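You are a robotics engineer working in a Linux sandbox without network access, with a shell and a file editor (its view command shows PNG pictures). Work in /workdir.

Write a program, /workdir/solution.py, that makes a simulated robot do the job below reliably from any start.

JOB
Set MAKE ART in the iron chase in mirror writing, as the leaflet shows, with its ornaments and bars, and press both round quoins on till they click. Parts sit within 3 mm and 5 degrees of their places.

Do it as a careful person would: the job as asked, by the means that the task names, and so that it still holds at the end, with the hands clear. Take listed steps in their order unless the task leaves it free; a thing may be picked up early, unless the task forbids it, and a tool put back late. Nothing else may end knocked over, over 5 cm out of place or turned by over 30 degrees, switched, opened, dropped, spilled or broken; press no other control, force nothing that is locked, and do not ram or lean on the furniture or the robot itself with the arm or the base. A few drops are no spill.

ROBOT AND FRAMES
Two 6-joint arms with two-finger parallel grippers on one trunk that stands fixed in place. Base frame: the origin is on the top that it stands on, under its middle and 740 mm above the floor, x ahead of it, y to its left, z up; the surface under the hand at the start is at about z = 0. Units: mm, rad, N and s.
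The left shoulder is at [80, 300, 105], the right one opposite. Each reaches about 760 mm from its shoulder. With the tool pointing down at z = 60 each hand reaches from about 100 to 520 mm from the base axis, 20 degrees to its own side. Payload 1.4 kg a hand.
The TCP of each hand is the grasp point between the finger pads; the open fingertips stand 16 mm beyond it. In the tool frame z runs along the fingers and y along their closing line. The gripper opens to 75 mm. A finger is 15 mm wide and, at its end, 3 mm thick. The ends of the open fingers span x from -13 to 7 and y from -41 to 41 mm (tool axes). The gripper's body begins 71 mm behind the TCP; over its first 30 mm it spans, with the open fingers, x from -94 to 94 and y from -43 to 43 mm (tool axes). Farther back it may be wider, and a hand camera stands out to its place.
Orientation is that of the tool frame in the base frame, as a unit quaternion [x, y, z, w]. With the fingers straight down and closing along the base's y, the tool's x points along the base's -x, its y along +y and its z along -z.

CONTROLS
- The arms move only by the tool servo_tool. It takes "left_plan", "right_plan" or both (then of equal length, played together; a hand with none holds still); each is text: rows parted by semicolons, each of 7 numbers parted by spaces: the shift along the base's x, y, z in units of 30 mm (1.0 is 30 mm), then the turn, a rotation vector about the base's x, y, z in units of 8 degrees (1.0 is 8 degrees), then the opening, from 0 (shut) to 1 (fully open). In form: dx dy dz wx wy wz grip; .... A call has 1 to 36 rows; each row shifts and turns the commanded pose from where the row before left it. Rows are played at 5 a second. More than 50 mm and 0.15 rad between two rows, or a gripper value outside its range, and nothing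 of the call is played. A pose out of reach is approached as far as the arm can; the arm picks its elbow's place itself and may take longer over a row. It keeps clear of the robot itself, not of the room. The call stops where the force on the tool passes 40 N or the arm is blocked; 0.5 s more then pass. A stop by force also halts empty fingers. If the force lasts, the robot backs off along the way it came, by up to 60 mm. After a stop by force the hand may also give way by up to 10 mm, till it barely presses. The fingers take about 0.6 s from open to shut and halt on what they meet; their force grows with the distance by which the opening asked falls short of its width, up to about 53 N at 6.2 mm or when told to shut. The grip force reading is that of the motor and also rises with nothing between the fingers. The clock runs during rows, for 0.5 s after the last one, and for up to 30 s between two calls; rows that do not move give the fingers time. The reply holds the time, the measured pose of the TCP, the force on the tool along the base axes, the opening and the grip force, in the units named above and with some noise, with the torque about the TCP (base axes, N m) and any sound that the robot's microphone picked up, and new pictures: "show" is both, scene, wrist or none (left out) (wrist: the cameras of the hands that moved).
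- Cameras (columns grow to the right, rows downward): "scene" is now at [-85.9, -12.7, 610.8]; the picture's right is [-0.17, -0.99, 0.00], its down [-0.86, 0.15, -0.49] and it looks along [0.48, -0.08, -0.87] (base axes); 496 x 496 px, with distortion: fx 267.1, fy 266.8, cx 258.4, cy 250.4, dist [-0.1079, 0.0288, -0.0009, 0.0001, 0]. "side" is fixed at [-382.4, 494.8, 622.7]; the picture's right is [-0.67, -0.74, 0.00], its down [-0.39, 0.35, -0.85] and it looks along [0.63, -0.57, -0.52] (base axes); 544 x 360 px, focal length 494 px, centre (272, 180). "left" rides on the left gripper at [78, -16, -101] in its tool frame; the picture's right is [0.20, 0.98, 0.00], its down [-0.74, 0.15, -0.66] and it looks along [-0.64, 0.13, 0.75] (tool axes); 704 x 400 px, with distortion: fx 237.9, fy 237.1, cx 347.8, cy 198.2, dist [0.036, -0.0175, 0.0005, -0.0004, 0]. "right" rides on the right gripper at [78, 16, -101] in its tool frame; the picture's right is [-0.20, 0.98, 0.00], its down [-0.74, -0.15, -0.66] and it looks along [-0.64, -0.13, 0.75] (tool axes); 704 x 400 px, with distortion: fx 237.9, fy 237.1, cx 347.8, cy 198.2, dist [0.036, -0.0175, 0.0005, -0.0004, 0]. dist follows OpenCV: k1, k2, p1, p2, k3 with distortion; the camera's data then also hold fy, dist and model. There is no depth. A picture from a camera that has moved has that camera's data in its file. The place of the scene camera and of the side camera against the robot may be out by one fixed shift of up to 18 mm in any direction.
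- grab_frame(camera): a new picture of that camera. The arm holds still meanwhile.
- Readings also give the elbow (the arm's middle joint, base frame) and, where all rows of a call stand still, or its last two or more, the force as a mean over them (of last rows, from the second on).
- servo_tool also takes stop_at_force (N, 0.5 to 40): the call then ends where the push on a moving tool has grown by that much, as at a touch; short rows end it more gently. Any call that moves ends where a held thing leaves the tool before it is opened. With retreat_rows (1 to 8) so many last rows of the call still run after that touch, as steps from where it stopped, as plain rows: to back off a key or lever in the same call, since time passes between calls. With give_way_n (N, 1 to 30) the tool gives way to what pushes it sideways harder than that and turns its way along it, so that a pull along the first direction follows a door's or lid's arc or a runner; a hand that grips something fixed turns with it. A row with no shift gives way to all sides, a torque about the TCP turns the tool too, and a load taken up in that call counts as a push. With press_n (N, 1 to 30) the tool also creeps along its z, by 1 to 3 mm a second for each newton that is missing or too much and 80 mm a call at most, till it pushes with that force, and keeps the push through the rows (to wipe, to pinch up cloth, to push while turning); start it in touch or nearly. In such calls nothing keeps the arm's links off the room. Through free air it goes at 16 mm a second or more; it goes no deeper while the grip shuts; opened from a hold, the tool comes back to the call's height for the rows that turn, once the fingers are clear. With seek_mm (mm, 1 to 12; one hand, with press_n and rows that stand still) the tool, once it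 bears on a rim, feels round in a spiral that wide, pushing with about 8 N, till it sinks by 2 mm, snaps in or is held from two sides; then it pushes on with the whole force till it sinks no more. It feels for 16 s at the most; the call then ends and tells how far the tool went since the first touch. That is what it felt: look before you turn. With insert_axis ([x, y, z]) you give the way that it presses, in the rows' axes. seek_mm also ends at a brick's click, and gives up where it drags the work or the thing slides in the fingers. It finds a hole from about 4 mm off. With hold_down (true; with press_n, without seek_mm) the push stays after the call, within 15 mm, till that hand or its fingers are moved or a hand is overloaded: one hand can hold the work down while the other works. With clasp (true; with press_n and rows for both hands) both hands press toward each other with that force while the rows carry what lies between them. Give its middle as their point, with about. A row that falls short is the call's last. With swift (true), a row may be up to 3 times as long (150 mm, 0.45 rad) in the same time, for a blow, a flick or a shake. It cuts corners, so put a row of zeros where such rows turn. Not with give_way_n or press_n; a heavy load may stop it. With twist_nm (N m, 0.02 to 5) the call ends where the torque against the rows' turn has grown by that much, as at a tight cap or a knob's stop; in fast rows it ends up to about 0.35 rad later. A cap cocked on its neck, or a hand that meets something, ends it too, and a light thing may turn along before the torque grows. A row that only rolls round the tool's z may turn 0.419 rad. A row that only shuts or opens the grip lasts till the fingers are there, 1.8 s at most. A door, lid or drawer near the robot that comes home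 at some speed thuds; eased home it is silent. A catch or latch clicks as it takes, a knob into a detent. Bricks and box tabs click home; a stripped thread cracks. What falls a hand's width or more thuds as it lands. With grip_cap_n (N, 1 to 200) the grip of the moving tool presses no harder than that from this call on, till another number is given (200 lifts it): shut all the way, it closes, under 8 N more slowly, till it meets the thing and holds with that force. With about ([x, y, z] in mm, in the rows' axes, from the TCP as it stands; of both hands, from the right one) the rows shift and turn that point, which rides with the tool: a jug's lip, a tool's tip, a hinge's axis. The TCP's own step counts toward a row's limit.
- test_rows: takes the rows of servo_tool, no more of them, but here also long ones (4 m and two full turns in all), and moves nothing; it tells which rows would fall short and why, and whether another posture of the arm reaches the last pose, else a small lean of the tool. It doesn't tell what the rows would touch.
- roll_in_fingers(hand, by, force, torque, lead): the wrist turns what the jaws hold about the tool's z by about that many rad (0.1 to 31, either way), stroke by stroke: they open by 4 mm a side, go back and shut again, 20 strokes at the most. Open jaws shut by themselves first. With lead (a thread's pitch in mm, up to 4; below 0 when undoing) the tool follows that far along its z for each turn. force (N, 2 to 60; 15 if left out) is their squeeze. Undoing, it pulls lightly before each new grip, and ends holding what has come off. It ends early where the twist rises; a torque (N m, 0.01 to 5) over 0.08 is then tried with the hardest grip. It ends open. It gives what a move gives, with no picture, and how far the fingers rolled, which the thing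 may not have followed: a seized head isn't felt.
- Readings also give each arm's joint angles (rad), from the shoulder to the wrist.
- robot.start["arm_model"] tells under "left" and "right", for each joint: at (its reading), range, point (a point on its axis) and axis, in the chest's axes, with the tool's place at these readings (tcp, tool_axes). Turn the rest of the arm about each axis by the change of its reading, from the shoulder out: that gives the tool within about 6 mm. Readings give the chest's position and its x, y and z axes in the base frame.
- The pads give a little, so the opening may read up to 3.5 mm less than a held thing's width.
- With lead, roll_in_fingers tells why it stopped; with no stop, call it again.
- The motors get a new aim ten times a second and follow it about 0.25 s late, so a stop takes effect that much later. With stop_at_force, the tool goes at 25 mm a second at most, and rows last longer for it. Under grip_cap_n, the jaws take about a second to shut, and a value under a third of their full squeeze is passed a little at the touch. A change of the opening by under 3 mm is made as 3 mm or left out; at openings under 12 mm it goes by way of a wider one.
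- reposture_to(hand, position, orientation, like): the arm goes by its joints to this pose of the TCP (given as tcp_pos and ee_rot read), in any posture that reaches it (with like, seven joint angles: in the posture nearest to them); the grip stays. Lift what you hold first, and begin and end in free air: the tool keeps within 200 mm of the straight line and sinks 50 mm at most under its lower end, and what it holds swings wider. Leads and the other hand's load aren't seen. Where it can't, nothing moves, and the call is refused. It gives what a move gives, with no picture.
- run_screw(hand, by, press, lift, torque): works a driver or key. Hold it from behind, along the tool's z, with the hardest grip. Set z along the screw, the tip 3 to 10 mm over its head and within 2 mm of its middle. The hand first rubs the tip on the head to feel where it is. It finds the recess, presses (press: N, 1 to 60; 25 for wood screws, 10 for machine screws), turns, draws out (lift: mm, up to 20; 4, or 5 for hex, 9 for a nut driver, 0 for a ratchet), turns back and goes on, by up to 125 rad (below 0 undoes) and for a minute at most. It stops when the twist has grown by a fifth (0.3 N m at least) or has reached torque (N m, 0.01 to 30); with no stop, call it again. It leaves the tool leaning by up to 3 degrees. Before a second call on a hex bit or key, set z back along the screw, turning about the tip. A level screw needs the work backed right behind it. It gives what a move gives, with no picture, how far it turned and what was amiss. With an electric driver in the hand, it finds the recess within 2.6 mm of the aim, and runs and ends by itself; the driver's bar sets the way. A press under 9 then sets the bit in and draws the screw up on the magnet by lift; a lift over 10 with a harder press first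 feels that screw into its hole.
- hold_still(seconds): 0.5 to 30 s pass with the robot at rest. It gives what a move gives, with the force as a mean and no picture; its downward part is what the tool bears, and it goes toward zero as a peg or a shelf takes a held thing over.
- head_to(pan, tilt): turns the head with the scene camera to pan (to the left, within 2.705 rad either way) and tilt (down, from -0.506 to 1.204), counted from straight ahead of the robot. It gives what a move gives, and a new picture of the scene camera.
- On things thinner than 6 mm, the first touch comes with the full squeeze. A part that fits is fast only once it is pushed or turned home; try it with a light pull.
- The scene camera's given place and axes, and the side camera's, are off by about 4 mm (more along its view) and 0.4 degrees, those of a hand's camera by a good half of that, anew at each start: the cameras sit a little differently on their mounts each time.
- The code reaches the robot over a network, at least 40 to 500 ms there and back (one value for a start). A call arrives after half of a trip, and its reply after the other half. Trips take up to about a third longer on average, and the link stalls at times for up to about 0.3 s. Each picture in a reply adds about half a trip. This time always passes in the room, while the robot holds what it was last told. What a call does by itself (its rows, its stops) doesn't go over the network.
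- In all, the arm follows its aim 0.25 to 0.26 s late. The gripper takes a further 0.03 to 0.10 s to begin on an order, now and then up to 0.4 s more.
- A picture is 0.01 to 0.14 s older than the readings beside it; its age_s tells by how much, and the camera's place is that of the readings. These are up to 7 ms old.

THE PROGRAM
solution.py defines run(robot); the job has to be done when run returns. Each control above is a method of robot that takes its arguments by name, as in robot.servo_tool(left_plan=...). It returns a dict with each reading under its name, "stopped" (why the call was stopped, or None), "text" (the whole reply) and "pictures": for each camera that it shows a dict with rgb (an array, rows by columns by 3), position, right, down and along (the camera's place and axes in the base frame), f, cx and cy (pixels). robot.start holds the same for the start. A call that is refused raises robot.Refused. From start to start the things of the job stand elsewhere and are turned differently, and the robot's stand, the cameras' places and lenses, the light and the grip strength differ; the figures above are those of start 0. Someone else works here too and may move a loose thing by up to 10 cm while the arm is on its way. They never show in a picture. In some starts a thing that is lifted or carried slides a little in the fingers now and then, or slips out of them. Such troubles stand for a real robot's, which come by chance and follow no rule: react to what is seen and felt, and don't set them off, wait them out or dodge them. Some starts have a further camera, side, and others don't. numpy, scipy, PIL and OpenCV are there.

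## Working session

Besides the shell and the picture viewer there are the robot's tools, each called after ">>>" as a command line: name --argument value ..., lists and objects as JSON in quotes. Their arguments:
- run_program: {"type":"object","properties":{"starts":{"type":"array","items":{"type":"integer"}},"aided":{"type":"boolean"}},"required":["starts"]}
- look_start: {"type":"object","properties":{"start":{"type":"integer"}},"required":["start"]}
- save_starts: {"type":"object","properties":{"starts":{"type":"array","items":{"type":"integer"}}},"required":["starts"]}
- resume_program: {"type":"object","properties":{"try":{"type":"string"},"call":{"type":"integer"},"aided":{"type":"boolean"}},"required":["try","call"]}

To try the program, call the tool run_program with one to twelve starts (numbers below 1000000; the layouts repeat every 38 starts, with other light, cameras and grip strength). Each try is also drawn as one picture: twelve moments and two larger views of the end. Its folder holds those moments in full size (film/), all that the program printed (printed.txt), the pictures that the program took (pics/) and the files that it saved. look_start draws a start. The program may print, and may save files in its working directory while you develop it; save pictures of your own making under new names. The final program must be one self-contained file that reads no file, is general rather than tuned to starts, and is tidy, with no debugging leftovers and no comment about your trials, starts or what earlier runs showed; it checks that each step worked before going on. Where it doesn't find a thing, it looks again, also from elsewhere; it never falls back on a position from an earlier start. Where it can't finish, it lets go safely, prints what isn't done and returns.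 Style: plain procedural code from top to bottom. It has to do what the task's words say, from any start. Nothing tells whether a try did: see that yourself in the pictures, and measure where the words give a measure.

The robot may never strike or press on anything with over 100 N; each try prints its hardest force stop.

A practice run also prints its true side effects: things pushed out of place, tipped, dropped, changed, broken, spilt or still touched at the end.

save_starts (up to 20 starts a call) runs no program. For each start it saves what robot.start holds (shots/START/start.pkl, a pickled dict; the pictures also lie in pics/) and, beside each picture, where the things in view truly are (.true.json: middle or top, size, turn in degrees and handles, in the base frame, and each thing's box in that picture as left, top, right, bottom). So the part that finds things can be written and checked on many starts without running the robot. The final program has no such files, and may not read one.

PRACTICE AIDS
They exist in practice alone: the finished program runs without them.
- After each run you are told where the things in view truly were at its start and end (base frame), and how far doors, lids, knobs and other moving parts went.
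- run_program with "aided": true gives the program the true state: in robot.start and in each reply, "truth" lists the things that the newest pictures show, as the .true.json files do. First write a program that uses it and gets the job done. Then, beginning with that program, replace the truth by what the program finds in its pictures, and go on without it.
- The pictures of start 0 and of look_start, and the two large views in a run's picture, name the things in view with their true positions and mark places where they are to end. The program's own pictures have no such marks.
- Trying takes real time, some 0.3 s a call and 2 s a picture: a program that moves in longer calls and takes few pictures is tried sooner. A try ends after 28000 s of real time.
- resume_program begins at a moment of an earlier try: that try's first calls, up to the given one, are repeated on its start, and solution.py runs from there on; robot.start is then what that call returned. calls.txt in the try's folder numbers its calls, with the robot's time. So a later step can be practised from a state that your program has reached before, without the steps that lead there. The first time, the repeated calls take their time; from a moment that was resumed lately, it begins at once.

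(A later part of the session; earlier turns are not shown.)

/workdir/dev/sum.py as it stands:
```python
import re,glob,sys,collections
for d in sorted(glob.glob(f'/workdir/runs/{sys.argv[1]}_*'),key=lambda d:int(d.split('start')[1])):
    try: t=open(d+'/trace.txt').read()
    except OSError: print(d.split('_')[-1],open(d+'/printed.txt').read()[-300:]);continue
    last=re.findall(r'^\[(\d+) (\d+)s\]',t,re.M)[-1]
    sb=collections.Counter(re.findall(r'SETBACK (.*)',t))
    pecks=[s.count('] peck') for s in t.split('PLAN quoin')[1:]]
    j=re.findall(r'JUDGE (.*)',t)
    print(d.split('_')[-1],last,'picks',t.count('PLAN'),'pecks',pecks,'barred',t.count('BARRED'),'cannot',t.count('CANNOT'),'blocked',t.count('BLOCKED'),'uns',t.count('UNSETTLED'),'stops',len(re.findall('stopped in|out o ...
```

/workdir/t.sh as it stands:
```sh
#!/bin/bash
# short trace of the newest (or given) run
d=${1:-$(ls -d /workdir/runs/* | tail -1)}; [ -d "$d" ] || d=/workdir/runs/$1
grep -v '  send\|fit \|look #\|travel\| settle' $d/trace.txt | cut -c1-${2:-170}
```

>>> run_program --starts '[20,31,25,7,10,13,8,16,23,27,30,33]' --aided true

```text
start 20: the program ran to its end; ended at 1424 s after 1041 calls; force stops 0; side effects: none; picture: runs/031_start20/film.png
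truly, at the start (base frame, mm): iron chase middle [220.0, -63.0, 8.0], turned -133.0 degrees; letter m block middle [440.0, 357.0, 12.0], turned -72.0 degrees; letter a block middle [481.0, 116.0, 12.0], turned -179.0 degrees; letter k block middle [231.0, 214.0, 12.0], turned 62.0 degrees; letter e block middle [111.0, 77.0, 12.0], turned 45.0 degrees; diamond ornament block middle [471.0, 243.0, 12.0], turned -173.0 degrees; letter a block middle [620.0, 66.0, 12.0], turned -98.0 degrees; letter r block middle [380.0, 21.0, 12.0], turned 4.0 degrees; letter t block middle [314.0, 276.0, 12.0], turned -14.0 degrees; tree ornament block middle [372.0, 159.0, 12.0], turned 172.0 degrees; long spacing bar middle [214.0, -247.0, 7.0], turned 42.0 degrees; long spacing bar middle [-59.0, -205.0, 7.0], turned -160.0 degrees; side bar middle [313.0, -147.0, 7.0], turned 48.0 degrees; round quoin middle [122.0, -381.0, 10.0], turned 131.0 degrees; round quoin middle [77.0, -144.0, 10.0], turned 8.0 degrees; leaflet middle [432.0, -239.0, 133.0], turned -138.0 degrees
truly, at the end (base frame, mm): iron chase middle [220.0, -63.0, 8.0], turned -133.0 degrees; letter m block middle [208.0, -146.0, 17.0], turned -133.0 degrees; letter a block middle [234.0, -119.0, 17.0], turned -133.0 degrees; letter k block middle [257.0, -95.0, 17.0], turned -133.0 degrees; letter e block middle [277.0, -72.0, 17.0], turned -133.0 degrees; diamond ornament block middle [160.0, -115.0, 17.0], turned -133.0 degrees; letter a block middle [179.0, -96.0, 17.0], turned -133.0 degrees; letter r block middle [201.0, -72.0, 17.0], turned -133.0 degrees; letter t block middle [223.0, -49.0, 17.0], turned -133.0 degrees; tree ornament block middle [239.0, -31.0, 17.0], turned -133.0 degrees; long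 spacing bar middle [180.0, -53.0, 12.0], turned 47.0 degrees; long spacing bar middle [221.0, -92.0, 12.0], turned -133.0 degrees; side bar middle [268.0, -33.0, 12.0], turned -44.0 degrees; round quoin middle [122.0, -381.0, 10.0], turned 131.0 degrees; round quoin middle [281.0, -17.0, 15.0], turned -2.0 degrees; leaflet middle [432.0, -239.0, 133.0], turned -138.0 degrees
Stopped: no quoin is within reach
Not done: the quoin of place 14

start 31: the program ran to its end; ended at 1373 s after 788 calls; force stops 0; side effects: none; picture: runs/031_start31/film.png
truly, at the start (base frame, mm): iron chase middle [377.0, -141.0, 8.0], turned 88.0 degrees; letter m block middle [182.0, 8.0, 12.0], turned -131.0 degrees; letter a block middle [212.0, 118.0, 12.0], turned -128.0 degrees; letter k block middle [487.0, 89.0, 12.0], turned -117.0 degrees; letter e block middle [249.0, 48.0, 12.0], turned -9.0 degrees; diamond ornament block middle [421.0, 74.0, 12.0], turned -176.0 degrees; letter a block middle [366.0, 211.0, 12.0], turned 113.0 degrees; letter r block middle [450.0, 178.0, 12.0], turned -43.0 degrees; letter t block middle [198.0, -167.0, 12.0], turned -171.0 degrees; tree ornament block middle [400.0, 273.0, 12.0], turned 86.0 degrees; long spacing bar middle [317.0, -348.0, 7.0], turned -166.0 degrees; long spacing bar middle [274.0, -466.0, 7.0], turned -12.0 degrees; side bar middle [466.0, -358.0, 7.0], turned -171.0 degrees; round quoin middle [258.0, -151.0, 10.0], turned -173.0 degrees; round quoin middle [508.0, -293.0, 10.0], turned 164.0 degrees; ink tin middle [684.0, 320.0, 28.0], turned 0.0 degrees
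truly, at the end (base frame, mm): iron chase middle [377.0, -140.0, 8.0], turned 88.0 degrees; letter m block middle [330.0, -70.0, 17.0], turned 88.0 degrees; letter a block middle [329.0, -107.0, 17.0], turned 88.0 degrees; letter k block middle [328.0, -141.0, 17.0], turned 88.0 degrees; letter e block middle [327.0, -172.0, 17.0], turned 88.0 degrees; diamond ornament block middle [386.0, -62.0, 17.0], turned 88.0 degrees; letter a block middle [385.0, -88.0, 17.0], turned 88.0 degrees; letter r block middle [384.0, -121.0, 17.0], turned 88.0 degrees; letter t block middle [383.0, -153.0, 17.0], turned 88.0 degrees; tree ornament block middle [382.0, -178.0, 17.0], turned 88.0 degrees; long spacing bar middle [412.0, -121.0, 12.0], turned -92.0 degrees; long spacing bar middle [356.0, -119.0, 12.0], turned 88.0 degrees; side bar middle [361.0, -194.0, 12.0], turned 178.0 degrees; round quoin middle [360.0, -215.0, 15.0], turned -114.0 degrees; round quoin middle [434.0, -122.0, 15.0], turned 170.0 degrees
Trying again: lost sight of the R
The form is set and both quoins have clicked.

start 25: the program ran to its end; ended at 1245 s after 757 calls; force stops 1, the hardest at 40 N; side effects: none; picture: runs/031_start25/film.png
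truly, at the start (base frame, mm): iron chase middle [299.0, 10.0, 8.0], turned -90.0 degrees; letter m block middle [169.0, 238.0, 12.0], turned -165.0 degrees; letter a block middle [280.0, 416.0, 12.0], turned -43.0 degrees; letter k block middle [281.0, 252.0, 12.0], turned 156.0 degrees; letter e block middle [162.0, 86.0, 12.0], turned 92.0 degrees; diamond ornament block middle [260.0, 346.0, 12.0], turned 12.0 degrees; letter a block middle [378.0, 176.0, 12.0], turned -42.0 degrees; letter r block middle [408.0, 298.0, 12.0], turned 100.0 degrees; letter t block middle [189.0, 423.0, 12.0], turned -142.0 degrees; tree ornament block middle [451.0, 20.0, 12.0], turned -99.0 degrees; long spacing bar middle [162.0, -175.0, 7.0], turned 130.0 degrees; long spacing bar middle [269.0, -219.0, 7.0], turned -89.0 degrees; side bar middle [328.0, -272.0, 7.0], turned -57.0 degrees; round quoin middle [404.0, -194.0, 10.0], turned 105.0 degrees; round quoin middle [479.0, -273.0, 10.0], turned -129.0 degrees; ink tin middle [649.0, 370.0, 28.0], turned 0.0 degrees
truly, at the end (base frame, mm): iron chase middle [299.0, 10.0, 8.0], turned -90.0 degrees; letter m block middle [348.0, -59.0, 17.0], turned -90.0 degrees; letter a block middle [348.0, -22.0, 17.0], turned -90.0 degrees; letter k block middle [348.0, 12.0, 17.0], turned -90.0 degrees; letter e block middle [348.0, 42.0, 17.0], turned -90.0 degrees; diamond ornament block middle [292.0, -69.0, 17.0], turned -90.0 degrees; letter a block middle [292.0, -42.0, 17.0], turned -90.0 degrees; letter r block middle [292.0, -9.0, 17.0], turned -90.0 degrees; letter t block middle [292.0, 22.0, 17.0], turned -90.0 degrees; tree ornament block middle [292.0, 47.0, 17.0], turned -90.0 degrees; long spacing bar middle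 [320.0, -11.0, 12.0], turned 90.0 degrees; long spacing bar middle [264.0, -10.0, 12.0], turned -90.0 degrees; side bar middle [313.0, 65.0, 12.0], turned -1.0 degrees; round quoin middle [313.0, 85.0, 15.0], turned 100.0 degrees; round quoin middle [242.0, -10.0, 15.0], turned -34.0 degrees; ink tin middle [634.0, 470.0, 28.0], turned 0.0 degrees
The form is set and both quoins have clicked.

start 7: the program ran to its end; ended at 1753 s after 818 calls; force stops 0; side effects: none; picture: runs/031_start7/film.png
truly, at the start (base frame, mm): iron chase middle [361.0, -129.0, 8.0], turned -97.0 degrees; letter m block middle [299.0, 51.0, 12.0], turned 162.0 degrees; letter a block middle [331.0, 192.0, 12.0], turned -72.0 degrees; letter k block middle [457.0, 81.0, 12.0], turned -64.0 degrees; letter e block middle [233.0, 231.0, 12.0], turned 68.0 degrees; diamond ornament block middle [545.0, 83.0, 12.0], turned -21.0 degrees; letter a block middle [422.0, 235.0, 12.0], turned -174.0 degrees; letter r block middle [331.0, -310.0, 12.0], turned -93.0 degrees; letter t block middle [593.0, 220.0, 12.0], turned 38.0 degrees; tree ornament block middle [217.0, 66.0, 12.0], turned -102.0 degrees; long spacing bar middle [471.0, -333.0, 7.0], turned -80.0 degrees; long spacing bar middle [380.0, -476.0, 7.0], turned -49.0 degrees; side bar middle [253.0, -333.0, 7.0], turned 108.0 degrees; round quoin middle [201.0, -192.0, 10.0], turned -72.0 degrees; round quoin middle [418.0, -310.0, 10.0], turned -142.0 degrees; leaflet middle [634.0, -194.0, 133.0], turned -88.0 degrees
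truly, at the end (base frame, mm): iron chase middle [361.0, -129.0, 8.0], turned -97.0 degrees; letter m block middle [401.0, -203.0, 17.0], turned -97.0 degrees; letter a block middle [406.0, -166.0, 17.0], turned -97.0 degrees; letter k block middle [410.0, -133.0, 17.0], turned -97.0 degrees; letter e block middle [414.0, -103.0, 17.0], turned -97.0 degrees; diamond ornament block middle [344.0, -206.0, 17.0], turned -97.0 degrees; letter a block middle [348.0, -180.0, 17.0], turned -97.0 degrees; letter r block middle [352.0, -147.0, 17.0], turned -97.0 degrees; letter t block middle [356.0, -116.0, 17.0], turned -97.0 degrees; tree ornament block middle [359.0, -91.0, 17.0], turned -97.0 degrees; long spacing bar middle [379.0, -152.0, 12.0], turned -97.0 degrees; long spacing bar middle [324.0, -145.0, 12.0], turned 83.0 degrees; side bar middle [382.0, -76.0, 12.0], turned 173.0 degrees; round quoin middle [384.0, -55.0, 15.0], turned -109.0 degrees; round quoin middle [302.0, -142.0, 15.0], turned 114.0 degrees
Trying again: lost sight of the R
The form is set and both quoins have clicked.

start 10: the program ran to its end; ended at 1483 s after 860 calls; force stops 0; side effects: none; picture: runs/031_start10/film.png
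truly, at the start (base frame, mm): iron chase middle [403.0, -132.0, 8.0], turned -81.0 degrees; letter m block middle [274.0, 257.0, 12.0], turned 58.0 degrees; letter a block middle [423.0, 60.0, 12.0], turned 121.0 degrees; letter k block middle [258.0, 179.0, 12.0], turned 154.0 degrees; letter e block middle [304.0, 69.0, 12.0], turned 23.0 degrees; diamond ornament block middle [147.0, -63.0, 12.0], turned 67.0 degrees; letter a block middle [261.0, -47.0, 12.0], turned -126.0 degrees; letter r block middle [230.0, -260.0, 12.0], turned 83.0 degrees; letter t block middle [345.0, 139.0, 12.0], turned 108.0 degrees; tree ornament block middle [480.0, 164.0, 12.0], turned -43.0 degrees; long spacing bar middle [305.0, -486.0, 7.0], turned -65.0 degrees; long spacing bar middle [427.0, -328.0, 7.0], turned -33.0 degrees; side bar middle [128.0, -159.0, 7.0], turned 88.0 degrees; round quoin middle [205.0, -103.0, 10.0], turned -94.0 degrees; round quoin middle [407.0, -437.0, 10.0], turned -96.0 degrees; leaflet middle [625.0, -177.0, 133.0], turned -91.0 degrees
truly, at the end (base frame, mm): iron chase middle [403.0, -132.0, 8.0], turned -81.0 degrees; letter m block middle [462.0, -192.0, 17.0], turned -81.0 degrees; letter a block middle [404.0, -185.0, 17.0], turned -81.0 degrees; letter k block middle [451.0, -122.0, 17.0], turned -81.0 degrees; letter e block middle [446.0, -92.0, 17.0], turned -81.0 degrees; diamond ornament block middle [409.0, -211.0, 17.0], turned -81.0 degrees; letter a block middle [456.0, -156.0, 17.0], turned -81.0 degrees; letter r block middle [399.0, -152.0, 17.0], turned -81.0 degrees; letter t block middle [394.0, -121.0, 17.0], turned -81.0 degrees; tree ornament block middle [390.0, -97.0, 17.0], turned -81.0 degrees; long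 spacing bar middle [427.0, -149.0, 12.0], turned -81.0 degrees; long spacing bar middle [372.0, -158.0, 12.0], turned 99.0 degrees; side bar middle [409.0, -76.0, 12.0], turned -171.0 degrees; round quoin middle [350.0, -161.0, 15.0], turned -35.0 degrees; round quoin middle [405.0, -55.0, 15.0], turned -75.0 degrees
The form is set and both quoins have clicked.

start 13: the program ran to its end; ended at 1617 s after 1092 calls; force stops 0; side effects: none; picture: runs/031_start13/film.png
truly, at the start (base frame, mm): iron chase middle [184.0, -72.0, 8.0], turned -164.0 degrees; letter m block middle [368.0, 339.0, 12.0], turned -153.0 degrees; letter a block middle [219.0, 295.0, 12.0], turned 109.0 degrees; letter k block middle [509.0, 307.0, 12.0], turned -115.0 degrees; letter e block middle [277.0, 228.0, 12.0], turned 66.0 degrees; diamond ornament block middle [308.0, 126.0, 12.0], turned -141.0 degrees; letter a block middle [220.0, 381.0, 12.0], turned -94.0 degrees; letter r block middle [448.0, 101.0, 12.0], turned -15.0 degrees; letter t block middle [177.0, 123.0, 12.0], turned -12.0 degrees; tree ornament block middle [286.0, 320.0, 12.0], turned 25.0 degrees; long spacing bar middle [403.0, -178.0, 7.0], turned -10.0 degrees; long spacing bar middle [460.0, 10.0, 7.0], turned 155.0 degrees; side bar middle [412.0, -342.0, 7.0], turned 167.0 degrees; round quoin middle [285.0, -261.0, 10.0], turned 111.0 degrees; round quoin middle [461.0, -63.0, 10.0], turned 32.0 degrees; ink tin middle [699.0, 320.0, 28.0], turned 0.0 degrees
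truly, at the end (base frame, mm): iron chase middle [184.0, -72.0, 8.0], turned -164.0 degrees; letter m block middle [132.0, -138.0, 17.0], turned -164.0 degrees; letter a block middle [167.0, -128.0, 17.0], turned -164.0 degrees; letter k block middle [199.0, -118.0, 17.0], turned -164.0 degrees; letter e block middle [229.0, -110.0, 17.0], turned -164.0 degrees; diamond ornament block middle [106.0, -87.0, 17.0], turned 16.0 degrees; letter a block middle [132.0, -79.0, 17.0], turned -164.0 degrees; letter r block middle [164.0, -70.0, 17.0], turned -164.0 degrees; letter t block middle [194.0, -62.0, 17.0], turned -164.0 degrees; tree ornament block middle [218.0, -54.0, 17.0], turned -164.0 degrees; long spacing bar middle [170.0, -98.0, 12.0], turned 16.0 degrees; long spacing bar middle [155.0, -44.0, 12.0], turned 16.0 degrees; side bar middle [241.0, -71.0, 12.0], turned -75.0 degrees; round quoin middle [261.0, -64.0, 15.0], turned 17.0 degrees; round quoin middle [149.0, -23.0, 15.0], turned -3.0 degrees
Trying again: the fingers met something beside the A
Trying again: lost sight of the long bar
Trying again: lost sight of the R
Trying again: lost sight of the side bar
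Trying again: lost sight of the side bar
Trying again: lost sight of the side bar
Trying again: lost sight of the quoin
The form is set and both quoins have clicked.

start 8: the program ran to its end; ended at 1256 s after 742 calls; force stops 0; side effects: none; picture: runs/031_start8/film.png
truly, at the start (base frame, mm): iron chase middle [349.0, -140.0, 8.0], turned -90.0 degrees; letter m block middle [227.0, 9.0, 12.0], turned -155.0 degrees; letter a block middle [89.0, 140.0, 12.0], turned -33.0 degrees; letter k block middle [484.0, 233.0, 12.0], turned -88.0 degrees; letter e block middle [411.0, 137.0, 12.0], turned 102.0 degrees; diamond ornament block middle [476.0, 132.0, 12.0], turned -101.0 degrees; letter a block middle [99.0, 52.0, 12.0], turned -55.0 degrees; letter r block middle [316.0, 43.0, 12.0], turned 31.0 degrees; letter t block middle [406.0, 47.0, 12.0], turned -104.0 degrees; tree ornament block middle [271.0, 115.0, 12.0], turned 115.0 degrees; long spacing bar middle [137.0, -152.0, 7.0], turned -21.0 degrees; long spacing bar middle [481.0, -368.0, 7.0], turned 102.0 degrees; side bar middle [409.0, -344.0, 7.0], turned -86.0 degrees; round quoin middle [262.0, -273.0, 10.0], turned 88.0 degrees; round quoin middle [176.0, -316.0, 10.0], turned -177.0 degrees; ink tin middle [684.0, 320.0, 28.0], turned 0.0 degrees
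truly, at the end (base frame, mm): iron chase middle [349.0, -140.0, 8.0], turned -90.0 degrees; letter m block middle [398.0, -209.0, 17.0], turned -90.0 degrees; letter a block middle [342.0, -192.0, 17.0], turned -90.0 degrees; letter k block middle [398.0, -138.0, 17.0], turned -90.0 degrees; letter e block middle [398.0, -108.0, 17.0], turned -90.0 degrees; diamond ornament block middle [342.0, -219.0, 17.0], turned 90.0 degrees; letter a block middle [398.0, -172.0, 17.0], turned -90.0 degrees; letter r block middle [342.0, -159.0, 17.0], turned -90.0 degrees; letter t block middle [342.0, -128.0, 17.0], turned -90.0 degrees; tree ornament block middle [342.0, -104.0, 17.0], turned -90.0 degrees; long spacing bar middle [370.0, -161.0, 12.0], turned 90.0 degrees; long spacing bar middle [314.0, -160.0, 12.0], turned -90.0 degrees; side bar middle [370.0, -85.0, 16.0], turned -1.0 degrees; round quoin middle [262.0, -273.0, 10.0], turned 88.0 degrees; round quoin middle [176.0, -316.0, 10.0], turned -177.0 degrees
Trying again: the side bar is not in its place
Stopped: no side bar is within reach
Not done: the side bar of place 12
Not done: the quoin of place 13
Not done: the quoin of place 14

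start 16: the program ran to its end; ended at 1283 s after 716 calls; force stops 0; side effects: none; picture: runs/031_start16/film.png
truly, at the start (base frame, mm): iron chase middle [356.0, -5.0, 8.0], turned 5.0 degrees; letter m block middle [160.0, -47.0, 12.0], turned 50.0 degrees; letter a block middle [347.0, 273.0, 12.0], turned 98.0 degrees; letter k block middle [221.0, 124.0, 12.0], turned -171.0 degrees; letter e block middle [502.0, 155.0, 12.0], turned 87.0 degrees; diamond ornament block middle [441.0, 314.0, 12.0], turned 175.0 degrees; letter a block middle [471.0, 252.0, 12.0], turned -161.0 degrees; letter r block middle [151.0, -124.0, 12.0], turned 79.0 degrees; letter t block middle [406.0, 179.0, 12.0], turned 172.0 degrees; tree ornament block middle [184.0, 61.0, 12.0], turned 175.0 degrees; long spacing bar middle [237.0, -295.0, 7.0], turned -83.0 degrees; long spacing bar middle [461.0, -234.0, 7.0], turned -162.0 degrees; side bar middle [496.0, -398.0, 7.0], turned 121.0 degrees; round quoin middle [322.0, -172.0, 10.0], turned -77.0 degrees; round quoin middle [484.0, -145.0, 10.0], turned 7.0 degrees; ink tin middle [699.0, 320.0, 28.0], turned 0.0 degrees
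truly, at the end (base frame, mm): iron chase middle [356.0, -5.0, 8.0], turned 5.0 degrees; letter m block middle [420.0, 50.0, 17.0], turned 5.0 degrees; letter a block middle [383.0, 46.0, 17.0], turned 5.0 degrees; letter k block middle [349.0, 43.0, 17.0], turned 5.0 degrees; letter e block middle [319.0, 40.0, 17.0], turned 5.0 degrees; diamond ornament block middle [435.0, -5.0, 17.0], turned -175.0 degrees; letter a block middle [408.0, -8.0, 17.0], turned 5.0 degrees; letter r block middle [375.0, -11.0, 17.0], turned 5.0 degrees; letter t block middle [345.0, -14.0, 17.0], turned 5.0 degrees; tree ornament block middle [320.0, -16.0, 17.0], turned 5.0 degrees; long spacing bar middle [380.0, -39.0, 12.0], turned -174.0 degrees; long spacing bar middle [374.0, 17.0, 12.0], turned -175.0 degrees; side bar middle [300.0, 4.0, 12.0], turned -86.0 degrees; round quoin middle [279.0, 2.0, 15.0], turned -56.0 degrees; round quoin middle [381.0, -60.0, 15.0], turned 85.0 degrees
The form is set and both quoins have clicked.

start 23: the program ran to its end; ended at 1351 s after 725 calls; force stops 0; side effects: none; picture: runs/031_start23/film.png
truly, at the start (base frame, mm): iron chase middle [329.0, -153.0, 8.0], turned -87.0 degrees; letter m block middle [257.0, 10.0, 12.0], turned -38.0 degrees; letter a block middle [493.0, 42.0, 12.0], turned 39.0 degrees; letter k block middle [155.0, -23.0, 12.0], turned -27.0 degrees; letter e block middle [385.0, 27.0, 12.0], turned 121.0 degrees; diamond ornament block middle [267.0, 98.0, 12.0], turned 138.0 degrees; letter a block middle [305.0, 183.0, 12.0], turned -95.0 degrees; letter r block middle [105.0, 94.0, 12.0], turned 151.0 degrees; letter t block middle [437.0, 267.0, 12.0], turned -81.0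 degrees; tree ornament block middle [453.0, 116.0, 12.0], turned 58.0 degrees; long spacing bar middle [175.0, -368.0, 7.0], turned -73.0 degrees; long spacing bar middle [416.0, -466.0, 7.0], turned 28.0 degrees; side bar middle [361.0, -333.0, 7.0], turned -29.0 degrees; round quoin middle [201.0, -184.0, 10.0], turned -94.0 degrees; round quoin middle [497.0, -134.0, 10.0], turned -10.0 degrees; leaflet middle [641.0, -242.0, 133.0], turned -94.0 degrees
truly, at the end (base frame, mm): iron chase middle [329.0, -153.0, 8.0], turned -87.0 degrees; letter m block middle [381.0, -220.0, 17.0], turned -87.0 degrees; letter a block middle [325.0, -206.0, 17.0], turned -87.0 degrees; letter k block middle [378.0, -149.0, 17.0], turned -87.0 degrees; letter e block middle [377.0, -119.0, 17.0], turned -87.0 degrees; diamond ornament block middle [326.0, -233.0, 17.0], turned 93.0 degrees; letter a block middle [380.0, -183.0, 17.0], turned -87.0 degrees; letter r block middle [323.0, -172.0, 17.0], turned -87.0 degrees; letter t block middle [322.0, -141.0, 17.0], turned -87.0 degrees; tree ornament block middle [320.0, -117.0, 17.0], turned -87.0 degrees; long spacing bar middle [295.0, -176.0, 12.0], turned 93.0 degrees; long spacing bar middle [351.0, -173.0, 12.0], turned 93.0 degrees; side bar middle [341.0, -98.0, 12.0], turned 2.0 degrees; round quoin middle [340.0, -77.0, 15.0], turned -143.0 degrees; round quoin middle [274.0, -176.0, 15.0], turned -32.0 degrees; leaflet middle [641.0, -242.0, 133.0], turned -94.0 degrees
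Trying again: lost sight of the E
The form is set and both quoins have clicked.

start 27: the program ran to its end; ended at 1252 s after 839 calls; force stops 0; side effects: none; picture: runs/031_start27/film.png
truly, at the start (base frame, mm): iron chase middle [267.0, -120.0, 8.0], turned -3.0 degrees; letter m block middle [386.0, 74.0, 12.0], turned -106.0 degrees; letter a block middle [475.0, -55.0, 12.0], turned 44.0 degrees; letter k block middle [370.0, 204.0, 12.0], turned 147.0 degrees; letter e block middle [464.0, 253.0, 12.0], turned -163.0 degrees; diamond ornament block middle [101.0, 68.0, 12.0], turned 20.0 degrees; letter a block middle [303.0, 125.0, 12.0], turned -58.0 degrees; letter r block middle [117.0, -50.0, 12.0], turned -134.0 degrees; letter t block middle [507.0, 176.0, 12.0], turned -15.0 degrees; tree ornament block middle [180.0, 71.0, 12.0], turned -90.0 degrees; long spacing bar middle [223.0, -419.0, 7.0], turned 104.0 degrees; long spacing bar middle [322.0, -367.0, 7.0], turned -117.0 degrees; side bar middle [403.0, -275.0, 7.0], turned 5.0 degrees; round quoin middle [224.0, -265.0, 10.0], turned -17.0 degrees; round quoin middle [467.0, -419.0, 10.0], turned 154.0 degrees; ink tin middle [684.0, 320.0, 28.0], turned 0.0 degrees
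truly, at the end (base frame, mm): iron chase middle [268.0, -120.0, 8.0], turned -3.0 degrees; letter m block middle [339.0, -75.0, 17.0], turned -3.0 degrees; letter a block middle [319.0, -130.0, 17.0], turned -3.0 degrees; letter k block middle [269.0, -71.0, 17.0], turned -3.0 degrees; letter e block middle [238.0, -69.0, 17.0], turned -3.0 degrees; diamond ornament block middle [346.0, -131.0, 17.0], turned -3.0 degrees; letter a block middle [302.0, -73.0, 17.0], turned -3.0 degrees; letter r block middle [286.0, -128.0, 17.0], turned -3.0 degrees; letter t block middle [255.0, -127.0, 17.0], turned -3.0 degrees; tree ornament block middle [230.0, -125.0, 17.0], turned -3.0 degrees; long spacing bar middle [286.0, -156.0, 12.0], turned 177.0 degrees; long spacing bar middle [289.0, -100.0, 12.0], turned 177.0 degrees; side bar middle [214.0, -102.0, 12.0], turned 86.0 degrees; round quoin middle [193.0, -102.0, 15.0], turned 8.0 degrees; round quoin middle [285.0, -177.0, 15.0], turned -27.0 degrees
The form is set and both quoins have clicked.

start 30: the program ran to its end; ended at 1532 s after 799 calls; force stops 0; side effects: none; picture: runs/031_start30/film.png
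truly, at the start (base frame, mm): iron chase middle [367.0, 66.0, 8.0], turned -91.0 degrees; letter m block middle [346.0, 521.0, 12.0], turned 154.0 degrees; letter a block middle [147.0, 399.0, 12.0], turned -105.0 degrees; letter k block middle [193.0, 28.0, 12.0], turned -65.0 degrees; letter e block middle [487.0, 501.0, 12.0], turned 63.0 degrees; diamond ornament block middle [216.0, 123.0, 12.0], turned 169.0 degrees; letter a block middle [362.0, 336.0, 12.0], turned 102.0 degrees; letter r block middle [493.0, -17.0, 12.0], turned 131.0 degrees; letter t block middle [225.0, 203.0, 12.0], turned 27.0 degrees; tree ornament block middle [455.0, 311.0, 12.0], turned -141.0 degrees; long spacing bar middle [447.0, -105.0, 7.0], turned -26.0 degrees; long spacing bar middle [249.0, -95.0, 7.0], turned 94.0 degrees; side bar middle [407.0, -284.0, 7.0], turned 41.0 degrees; round quoin middle [345.0, -140.0, 10.0], turned -78.0 degrees; round quoin middle [422.0, -193.0, 10.0], turned 48.0 degrees; ink tin middle [699.0, 420.0, 28.0], turned 0.0 degrees
truly, at the end (base frame, mm): iron chase middle [367.0, 66.0, 8.0], turned -91.0 degrees; letter m block middle [415.0, -3.0, 17.0], turned -91.0 degrees; letter a block middle [359.0, 14.0, 17.0], turned -91.0 degrees; letter k block middle [416.0, 67.0, 17.0], turned -91.0 degrees; letter e block middle [416.0, 98.0, 17.0], turned -91.0 degrees; diamond ornament block middle [359.0, -13.0, 17.0], turned 89.0 degrees; letter a block middle [415.0, 34.0, 17.0], turned -91.0 degrees; letter r block middle [359.0, 47.0, 17.0], turned -91.0 degrees; letter t block middle [360.0, 78.0, 17.0], turned -91.0 degrees; tree ornament block middle [360.0, 102.0, 17.0], turned -91.0 degrees; long spacing bar middle [331.0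, 46.0, 12.0], turned 89.0 degrees; long spacing bar middle [387.0, 45.0, 12.0], turned 89.0 degrees; side bar middle [382.0, 120.0, 12.0], turned -2.0 degrees; round quoin middle [381.0, 141.0, 15.0], turned -123.0 degrees; round quoin middle [310.0, 46.0, 15.0], turned 60.0 degrees
Trying again: lost sight of the tree
Trying again: the fingers met something beside the side bar
The form is set and both quoins have clicked.

start 33: the program ran to its end; ended at 1388 s after 799 calls; force stops 0; side effects: none; picture: runs/031_start33/film.png
truly, at the start (base frame, mm): iron chase middle [349.0, -140.0, 8.0], turned -90.0 degrees; letter m block middle [257.0, 2.0, 12.0], turned 84.0 degrees; letter a block middle [480.0, 131.0, 12.0], turned -97.0 degrees; letter k block middle [397.0, 245.0, 12.0], turned -37.0 degrees; letter e block middle [222.0, -181.0, 12.0], turned 6.0 degrees; diamond ornament block middle [255.0, 193.0, 12.0], turned 29.0 degrees; letter a block middle [409.0, 65.0, 12.0], turned -70.0 degrees; letter r block middle [485.0, -120.0, 12.0], turned 58.0 degrees; letter t block middle [342.0, 83.0, 12.0], turned 90.0 degrees; tree ornament block middle [264.0, 123.0, 12.0], turned -164.0 degrees; long spacing bar middle [123.0, -78.0, 7.0], turned 22.0 degrees; long spacing bar middle [388.0, -363.0, 7.0], turned 86.0 degrees; side bar middle [284.0, -463.0, 7.0], turned 41.0 degrees; round quoin middle [236.0, -253.0, 10.0], turned 91.0 degrees; round quoin middle [206.0, -360.0, 10.0], turned -146.0 degrees; leaflet middle [642.0, -195.0, 133.0], turned -93.0 degrees
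truly, at the end (base frame, mm): iron chase middle [349.0, -140.0, 8.0], turned -90.0 degrees; letter m block middle [398.0, -209.0, 17.0], turned -90.0 degrees; letter a block middle [342.0, -192.0, 17.0], turned -90.0 degrees; letter k block middle [398.0, -138.0, 17.0], turned -90.0 degrees; letter e block middle [398.0, -108.0, 17.0], turned -90.0 degrees; diamond ornament block middle [342.0, -219.0, 17.0], turned -90.0 degrees; letter a block middle [398.0, -172.0, 17.0], turned -90.0 degrees; letter r block middle [342.0, -159.0, 17.0], turned -90.0 degrees; letter t block middle [342.0, -128.0, 17.0], turned -90.0 degrees; tree ornament block middle [342.0, -103.0, 17.0], turned -90.0 degrees; long spacing bar middle [314.0, -160.0, 12.0], turned 90.0 degrees; long spacing bar middle [370.0, -161.0, 12.0], turned -90.0 degrees; side bar middle [364.0, -85.0, 12.0], turned -1.0 degrees; round quoin middle [292.0, -160.0, 15.0], turned 30.0 degrees; round quoin middle [363.0, -65.0, 15.0], turned -112.0 degrees
Trying again: the right hand did not get through
The form is set and both quoins have clicked.
```

```bash
cd /workdir; python3 dev/sum.py 031; ./t.sh 031_start20 220 | grep -v 'every row\|reads' | tail -22; echo; ./t.sh 031_start8 220 | grep -v 'every row\|reads' | tail -32
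```

```text
start7 ('818', '1752') picks 19 pecks [1, 1] barred 0 cannot 0 blocked 0 uns 0 stops 0 thud 0 {'lost sight of the R': 1} worst 0.87 []
start8 ('742', '1256') picks 15 pecks [] barred 0 cannot 1 blocked 2 uns 2 stops 0 thud 0 {'the side bar is not in its place': 1} worst 231.76 ['side bar [-0.5  6.2] yaw -1 tilt 4 z [5.0, 28.0]', 'quoin [ 208.5 -101.2] yaw 0 tilt 0 z [0.0, 19.0]', 'quoin [112.5 -30.2] yaw 0 tilt 0 z [0.0, 19.0]']
start10 ('860', '1483') picks 18 pecks [1, 1] barred 0 cannot 1 blocked 1 uns 1 stops 0 thud 0 {} worst 1.01 []
start13 ('1092', '1617') picks 21 pecks [1, 0, 1] barred 1 cannot 0 blocked 0 uns 0 stops 0 thud 0 {'the fingers met something beside the A': 1, 'lost sight of the long bar': 1, 'lost sight of the R': 1, 'lost sight of the side bar': 3, 'lost sight of the quoin': 1} worst 0.98 []
start16 ('716', '1283') picks 14 pecks [1, 1] barred 0 cannot 0 blocked 0 uns 0 stops 0 thud 0 {} worst 1.11 []
start20 ('1041', '1424') picks 14 pecks [1] barred 0 cannot 0 blocked 0 uns 1 stops 0 thud 0 {} worst 118.63 ['quoin [-95.74  70.04] yaw 0 tilt 0 z [5.0, 24.0]']
start23 ('725', '1351') picks 16 pecks [1, 1] barred 0 cannot 0 blocked 0 uns 1 stops 0 thud 0 {'lost sight of the E': 1} worst 1.4 []
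start25 ('757', '1245') picks 15 pecks [1, 1] barred 0 cannot 0 blocked 0 uns 3 stops 1 thud 0 {} worst 0.94 []
start27 ('839', '1252') picks 14 pecks [1, 1] barred 0 cannot 0 blocked 0 uns 0 stops 0 thud 0 {} worst 0.94 []
start30 ('799', '1531') picks 19 pecks [1, 1] barred 0 cannot 1 blocked 0 uns 1 stops 0 thud 0 {'lost sight of the tree': 1, 'the fingers met something beside the side bar': 1} worst 1.68 []
start31 ('788', '1373') picks 18 pecks [1, 1] barred 0 cannot 0 blocked 0 uns 1 stops 0 thud 0 {'lost sight of the R': 1} worst 1.26 []
start33 ('799', '1388') picks 17 pecks [1, 1] barred 0 cannot 0 blocked 0 uns 0 stops 0 thud 0 {'the right hand did not get through': 1} worst 0.54 []
[867 1180s] released [0 0 0] [ 0.01 -0.01  1.    1.69]
[870 1184s] STATE 10 long bar
[872 1187s] gaps long bar [10.26  9.4 ] -0.22
[892 1210s] gaps long bar [-0.37  9.22] 0.04
[916 1236s] gaps long bar [0.19 0.86] -1.42
[938 1257s] gaps long bar [ 0.11 -0.8 ] -0.03
[938 1257s] STATE 11 side bar
[942 1264s] PLAN side bar right 0.71 14 34 1.35 None
[961 1296s] released [0 0 0] [ 0.    0.01  1.   -0.31]
[963 1300s] STATE 11 side bar
[965 1303s] gaps side bar [7.97 9.01] -0.43
[985 1326s] gaps side bar [ 7.81 -0.67] -0.28
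[998 1348s] gaps side bar [ 0.01 -0.22] -1.03
[998 1348s] STATE 12 quoin
[1000 1357s] PLAN quoin right 0.0 26 46 0.0 None
[1020 1381s] peck [-0.5  0. ] [0. 0.]
[1031 1396s] quoin 8 [ 0.12  0.24 -0.09]
[1033 1400s] quoin 26 [-0.01  0.21  0.08]
[1034 1406s] TEXT servo_tool ['heard: snap']
[1036 1409s] STATE 13 quoin
[1036 1409s] STATE end
[1041 1424s] JUDGE worst 118.63 ['quoin [-95.74  70.04] yaw 0 tilt 0 z [5.0, 24.0]']

[550 892s] PLAN T right 0.87 42 62 0.87 None
[566 922s] released [1 0 0] [-0.01  0.    1.    0.18]
[568 926s] STATE 8 T
[570 928s] gaps T [ 0.02 13.99] -0.45
[582 950s] gaps T [-0.24 -0.88] 0.27
[582 950s] STATE 9 tree
[587 958s] PLAN tree left 0.87 20 40 3.27 None
[607 998s] released [0 1 0] [ 0.   -0.01  1.   -1.42]
[609 1002s] STATE 9 tree
[611 1005s] gaps tree [15.75  0.17] -1.16
[622 1025s] gaps tree [-1.38 -0.  ] 0.35
[622 1025s] STATE 10 long bar
[628 1037s] PLAN long bar right 0.0 14 34 1.85 None
[644 1067s] released [0 0 0] [ 0.   -0.    1.   -2.29]
[646 1071s] STATE 10 long bar
[648 1074s] gaps long bar [12.56  8.99] -0.12
[661 1097s] gaps long bar [-0.16  9.01] -0.86
[672 1118s] gaps long bar [ 0.49 -0.51] 0.16
[672 1118s] STATE 11 side bar
[673 1123s] PLAN side bar right 0.71 14 34 1.35 None
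[690 1158s] BLOCKED 2.94 4.58
[698 1171s] BLOCKED 1.56 4.62
[709 1188s] UNSETTLED 3.84 1.45
[710 1190s] released [0 0 0] [-0.01 -0.01  1.    1.05]
[712 1194s] STATE 11 side bar
[714 1196s] gaps side bar [ 5.93 10.28] -0.28
[727 1222s] gaps side bar [ 9.16 -4.4 ] 1.38
[737 1243s] gaps side bar [-1.32 -6.07] -2.0
[737 1243s] SETBACK the side bar is not in its place
[738 1245s] STATE 11 side bar
[738 1245s] STATE end
[742 1256s] JUDGE worst 231.76 ['side bar [-0.5  6.2] yaw -1 tilt 4 z [5.0, 28.0]', 'quoin [ 208.5 -101.2] yaw 0 tilt 0 z [0.0, 19.0]', 'quoin [112.5 -30.2] yaw 0 tilt 0 z [0.0, 19.0]']
```

View /workdir/runs/031_start20/film.png

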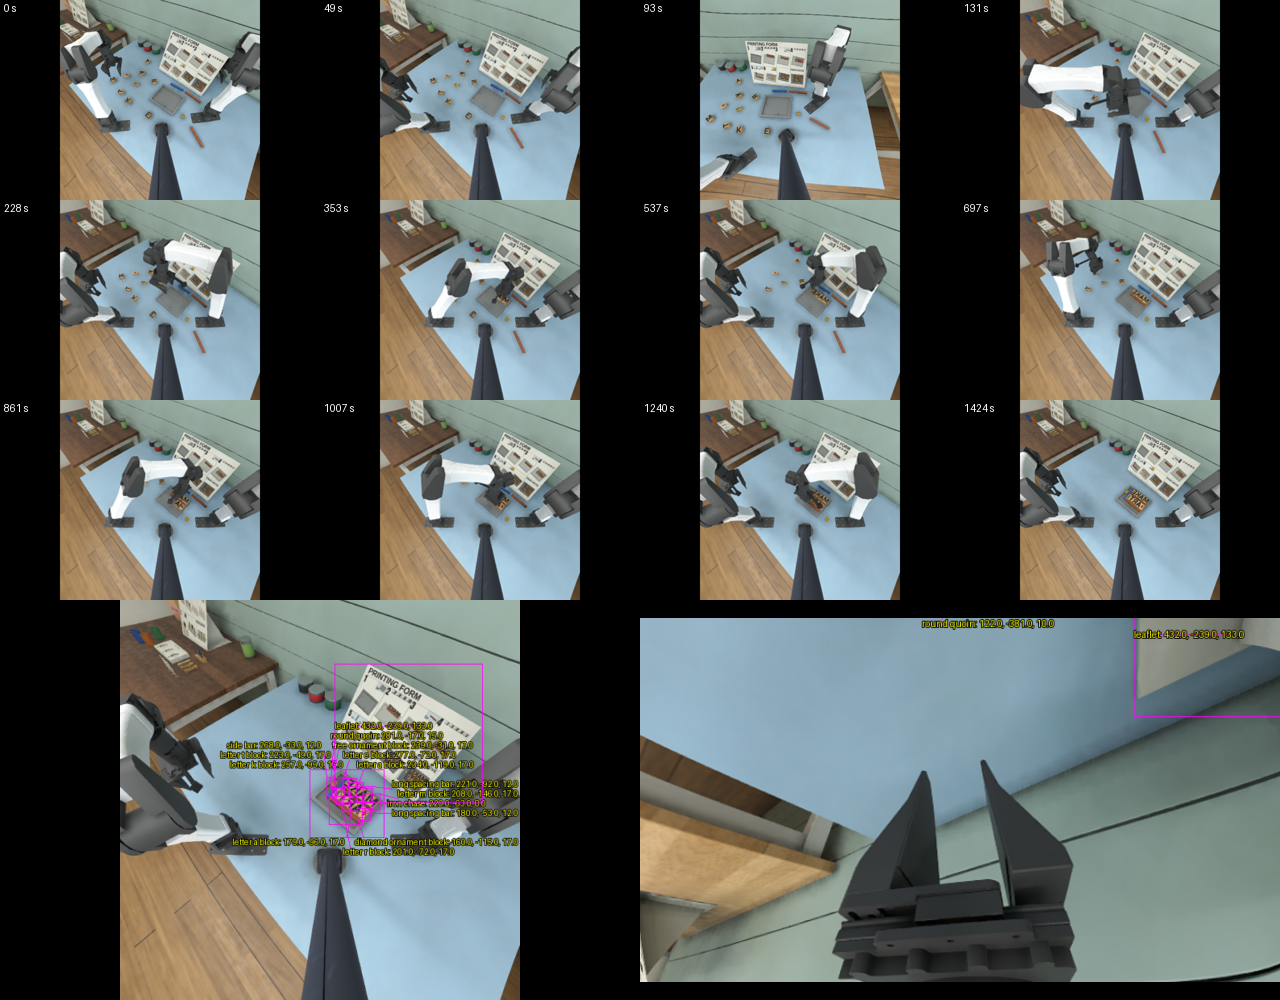

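```bash
cd /workdir && awk -F'[][ ]' '$2>=672 && $2<=738' runs/031_start8/trace.txt | grep -v 'TEXT\|reads\|travel' | sed 's/sd \[[^]]*\]//' | cut -c1-170 | awk 'NR<75 || /fit|look|gaps/'
```

```text
[672 1118s]   send right [ 286.17 -138.86   54.03] lag [ 1.  6. -3. -1. -4. -2.] F [-1.21, -1.13, -0.14] open 75.0 0.0
[672 1118s]  look #115 right
[672 1118s]  fit chase share 0.99 178 d [ 0.92  0.03 -0.47  0.72 -1.62 -3.38]  at [ 338.4  -139.21   -0.47] -89.85
[672 1118s]  fit long bar share 0.99 105 d [-0.65  0.5  -0.    0.94 -0.   17.73]  at [ 303.78 -159.27    4.55] -89.69
[672 1118s] gaps long bar [ 0.49 -0.51] 0.16
[672 1118s] STATE 11 side bar
[673 1123s]   send right [ 286.5  -138.53   55.83] lag [  1. -15.  -1.   6.  -5.  -4.] F [1.26, 0.66, -1.18] open 75.0 0.1
[673 1123s] PLAN side bar right 0.71 14 34 1.35 None
[674 1124s]   send right [ 286.36 -138.66   55.93] lag [  3. -14.  -2.   6.  -5.  -4.] F [-0.07, 0.14, -1.48] open 34.1 0.2
[675 1132s]   send right [ 402.24 -343.16   54.69] lag [-10.   4.  -1.  -4.  -3.  -3.] F [-4.35, 0.81, -0.85] open 34.1 0.0
[676 1132s]   send right [ 402.24 -343.16   54.77] lag [-9.  4. -0. -4. -3. -3.] F [-3.27, 0.75, -0.52] open 34.1 0.1
[676 1132s]  look #116 right
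[676 1132s]  fit side bar share 0.73 98 d [ 0.03 -0.06 -0.6  -0.85  0.14  2.63]  at [ 400.56 -325.2     0.13] -85.93
[676 1132s]  fit quoin share 0.62 32 d [ 0.27  0.71 -0.2   0.45 -0.15 -0.  ]  at [ 255.91 -273.95    0.63] 7.88
[676 1132s]  settle 0 1.37 14.4 False
[677 1134s]   send right [ 401.24 -343.5    39.96] lag [ -7. -20.  19. -16.   6.  12.] F [4.82, -0.44, 0.42] open 34.1 0.0
[677 1134s]  settle 1 0.95 -0.39 True
[677 1134s]  settle 0 0.95 19.61 True
[678 1136s]   send right [ 397.92 -344.15   17.89] lag [-6. 11.  6. -9. -3.  8.] F [-0.65, 0.25, 0.82] open 34.1 0.2
[678 1136s]  settle 1 4.35 -2.48 True
[679 1138s]   send right [ 402.   -344.66   19.93] lag [ -5. -16.   6.  -7.   5.   7.] F [3.44, 0.08, -0.42] open 34.1 0.2
[679 1138s]  settle 2 0.2 -0.43 True
[680 1140s]   send right [ 402.34 -344.76   20.5 ] lag [ -5. -16.   8.  -9.   5.   9.] F [3.33, -0.51, -0.01] open 13.0 57.1
[681 1142s]   send right [ 402.27 -344.97   59.43] lag [-7.  7. -3. -1.  6.  9.] F [-3.81, 0.64, -1.23] open 13.0 56.4
[682 1143s]   send right [ 402.27 -344.97   59.43] lag [-7.  7. -3. -1.  6.  9.] F [-3.34, 0.72, -1.07] open 13.0 56.9
[682 1143s]  look #117 right
[682 1143s]  fit side bar share 0.46 47 d [-0.   -0.04 -1.03 -3.75  2.22  4.  ]  at [ 400.88 -325.49   38.59] -85.92
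[682 1143s]  fit side bar share 0.5 50 d [-1.91 -0.46 -3.24 -0.62 30.95 -0.06]  at [ 400.32 -323.62   36.38] -86.15
[683 1148s]   send right [363.82 -74.91  59.19] lag [ 2.  9. -3. -9.  9.  8.] F [-2.2, -1.8, -0.36] open 13.0 57.7
[684 1148s]   send right [363.92 -74.81  59.19] lag [ 2.  8. -2. -9.  9.  8.] F [-2.27, -2.41, -0.67] open 13.0 56.8
[684 1148s]  look #118 right
[684 1148s]  fit chase share 1.0 118 d [-2.67  0.98 -0.47  1.33  3.26  2.57]  at [ 339.39 -136.28   -0.47] -89.68
[684 1148s]  fit side bar share 0.57 60 d [ 0.4  -0.23 -0.66  0.97  7.17  3.48]  at [345.17 -75.31  38.6 ] 0.47
[684 1148s]  settle 0 1.93 8.81 False
[685 1150s]   send right [361.86 -73.37  49.41] lag [  2. -20.  16. -14.   8.  -2.] F [4.06, 2.75, 0.6] open 13.0 57.1
[685 1150s]  settle 1 1.07 -0.84 True
[686 1151s]   send right [361.86 -73.37  49.41] lag [  2. -20.  16. -14.   8.  -2.] F [3.49, 2.03, 0.37] open 13.0 57.1
[686 1151s]  look #119 right
[686 1151s]  fit chase share 0.95 102 d [-0.83  0.12 -0.58  1.55  3.38 -0.04]  at [ 339.27 -136.94   -0.58] -89.69
[686 1151s]  fit side bar share 0.53 54 d [-0.17 -0.15 -0.79  1.59 -2.12  0.58]  at [343.52 -73.3   27.38] 0.29
[686 1151s]  fit side bar share 0.56 57 d [ -0.27  -0.24  -1.3    2.61 -13.87   0.5 ]  at [343.43 -73.37  26.86] 0.28
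[686 1151s]  settle 0 1.15 -1.75 True
[687 1153s]   send right [361.22 -73.57  48.63] lag [ -1. -18.  10.  -8.  -5.  -3.] F [0.44, 0.19, -0.43] open 13.0 56.9
[687 1153s]  settle 1 1.67 -2.53 True
[688 1154s]   send right [361.45 -73.9   48.72] lag [  1. -17.  10. -12. -10.  -2.] F [0.62, -0.01, -1.0] open 13.0 56.8
[688 1154s]  settle 2 1.38 -2.42 True
[688 1154s]  settle 0 1.38 21.58 True
[689 1156s]   send right [360.85 -75.09  32.07] lag [  0.  27.   4. -19.  -7.   3.] F [-3.38, -2.19, 3.57] open 13.0 56.9
[689 1156s]  settle 1 2.96 4.83 True
[690 1158s]   send right [361.08 -75.24  31.81] lag [ -3.  30.   9. -32.  -2.   9.] F [-5.48, -4.17, 3.88] open 13.0 57.1
[690 1158s]  settle 2 2.94 4.58 True
[690 1158s] BLOCKED 2.94 4.58
[691 1160s]   send right [361.83 -74.88  65.5 ] lag [-2. 15. -5.  3. -1.  5.] F [-3.02, -1.76, -1.15] open 13.0 57.2
[692 1161s]   send right [361.9  -74.82  65.53] lag [-1. 15. -4.  4. -2.  5.] F [-2.88, -1.85, -0.7] open 13.0 57.2
[692 1161s]  look #120 right
[692 1161s]  fit chase share 0.98 121 d [-0.01  0.41 -0.96 -0.1   1.85  1.13]  at [ 339.65 -137.55   -0.96] -89.61
[692 1161s]  fit side bar share 0.58 63 d [ 0.79 -0.16 -0.97  1.47  7.85  0.87]  at [343.85 -75.78  42.36] 0.53
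[692 1161s]  settle 0 1.35 13.68 False
[693 1163s]   send right [361.   -74.35  50.65] lag [ -9. -19.  14. -12.  12.  10.] F [3.49, 3.15, 0.1] open 13.0 56.9
[693 1163s]  settle 1 1.43 -1.18 True
[694 1164s]   send right [360.9  -74.45  50.65] lag [ -9. -18.  13. -12.  12.  10.] F [2.89, 2.31, 0.32] open 13.0 57.0
[694 1164s]  look #121 right
[694 1164s]  fit chase share 0.91 106 d [-0.71  0.92 -0.99 -0.17  1.44  2.18]  at [ 340.22 -136.91   -0.99] -89.53
[694 1164s]  fit side bar share 0.5 53 d [ 0.   -0.01  0.02  0.03 -2.54 -1.37]  at [343.15 -74.84  27.28] 0.35
[694 1164s]  fit side bar share 0.48 51 d [-0.64 -0.05 -0.75  0.17 28.59 -2.28]  at [342.54 -74.86  26.48] 0.31
[694 1164s]  settle 0 2.27 -1.09 True
[695 1165s]   send right [361.   -74.5   50.71] lag [ -7. -19.  13. -16.   9.  10.] F [0.58, 0.79, -0.72] open 13.0 56.9
[695 1165s]  settle 1 2.15 -1.05 True
[696 1167s]   send right [362.93 -73.75  50.93] lag [ -5. -20.  14. -13.   9.   8.] F [2.33, 2.28, -0.07] open 13.0 56.6
[696 1167s]  settle 2 0.2 -0.81 True
[696 1167s]  settle 0 0.2 23.19 True
[697 1169s]   send right [362.12 -74.14  32.54] lag [ -4.  26.  10. -15.   7.  11.] F [-4.87, -2.29, 2.91] open 13.0 57.5
[697 1169s]  settle 1 1.56 4.7 True
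[698 1171s]   send right [362.41 -74.42  32.46] lag [ -6.  31.  12. -22.   8.   8.] F [-3.06, -1.5, 4.46] open 13.0 57.0
[700 1174s]  look #122 right
[700 1174s]  fit chase share 0.97 120 d [-0.64  0.03 -0.98  0.25  1.54  1.39]  at [ 339.51 -136.91   -0.98] -89.54
[700 1174s]  fit side bar share 0.54 57 d [-0.33 -0.1  -0.49  0.6  -6.74 -0.55]  at [343.37 -76.06  39.22] 0.54
[700 1174s]  fit side bar share 0.63 67 d [  2.1   -0.08  -0.03  -0.12 103.03  -7.6 ]  at [345.8  -76.01  39.68] 0.13
[702 1177s]  look #123 right
[702 1177s]  fit chase share 0.97 107 d [-0.08  0.14 -0.6   0.88  1.59 -0.92]  at [ 339.61 -137.44   -0.6 ] -89.65
[702 1177s]  fit side bar share 0.57 60 d [ -0.07   0.05  -0.41   0.75 -15.28  -3.33]  at [343.46 -73.96  27.72] 0.25
[714 1196s]  look #124 right
[714 1196s]  fit chase share 0.94 140 d [-0.31 -0.24 -0.97  0.53  2.07  0.7 ]  at [ 339.27 -137.21   -0.97] -89.56
[714 1196s]  fit side bar share 0.62 90 d [-0.78 -2.57  0.   -0.05 -0.15 -4.9 ]  at [343.31 -76.81   4.18] 0.16
[714 1196s] gaps side bar [ 5.93 10.28] -0.28
[717 1204s]  look #125 right
[717 1204s]  fit chase share 0.93 161 d [ 0.13 -1.24 -0.22  0.35 -0.12  0.26]  at [ 338.23 -137.68   -0.22] -89.57
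[727 1222s]  look #126 right
[727 1222s]  fit chase share 0.95 161 d [ 0.1  -0.42  0.27  1.59  1.38 -1.32]  at [ 338.92 -137.77    0.27] -89.64
[727 1222s]  fit side bar share 0.76 97 d [ 4.38  3.25  0.04  0.21 -0.08 29.07]  at [357.71 -74.01   5.42] 1.74
[727 1222s] gaps side bar [ 9.16 -4.4 ] 1.38
[729 1228s]  look #127 right
[729 1228s]  fit chase share 0.97 136 d [ 0.06 -0.41 -0.49 -1.1   1.64 -1.1 ]  at [ 338.63 -137.81   -0.49] -89.7
[737 1243s]  look #128 right
[737 1243s]  fit chase share 0.95 147 d [-0.06  0.4  -0.66 -0.53  1.64 -0.51]  at [ 339.19 -137.77   -0.66] -89.71
[737 1243s]  fit side bar share 0.87 97 d [  1.64  -1.36   0.01   0.48  -0.15 -59.11]  at [359.74 -84.56   4.46] -1.71
[737 1243s] gaps side bar [-1.32 -6.07] -2.0
```

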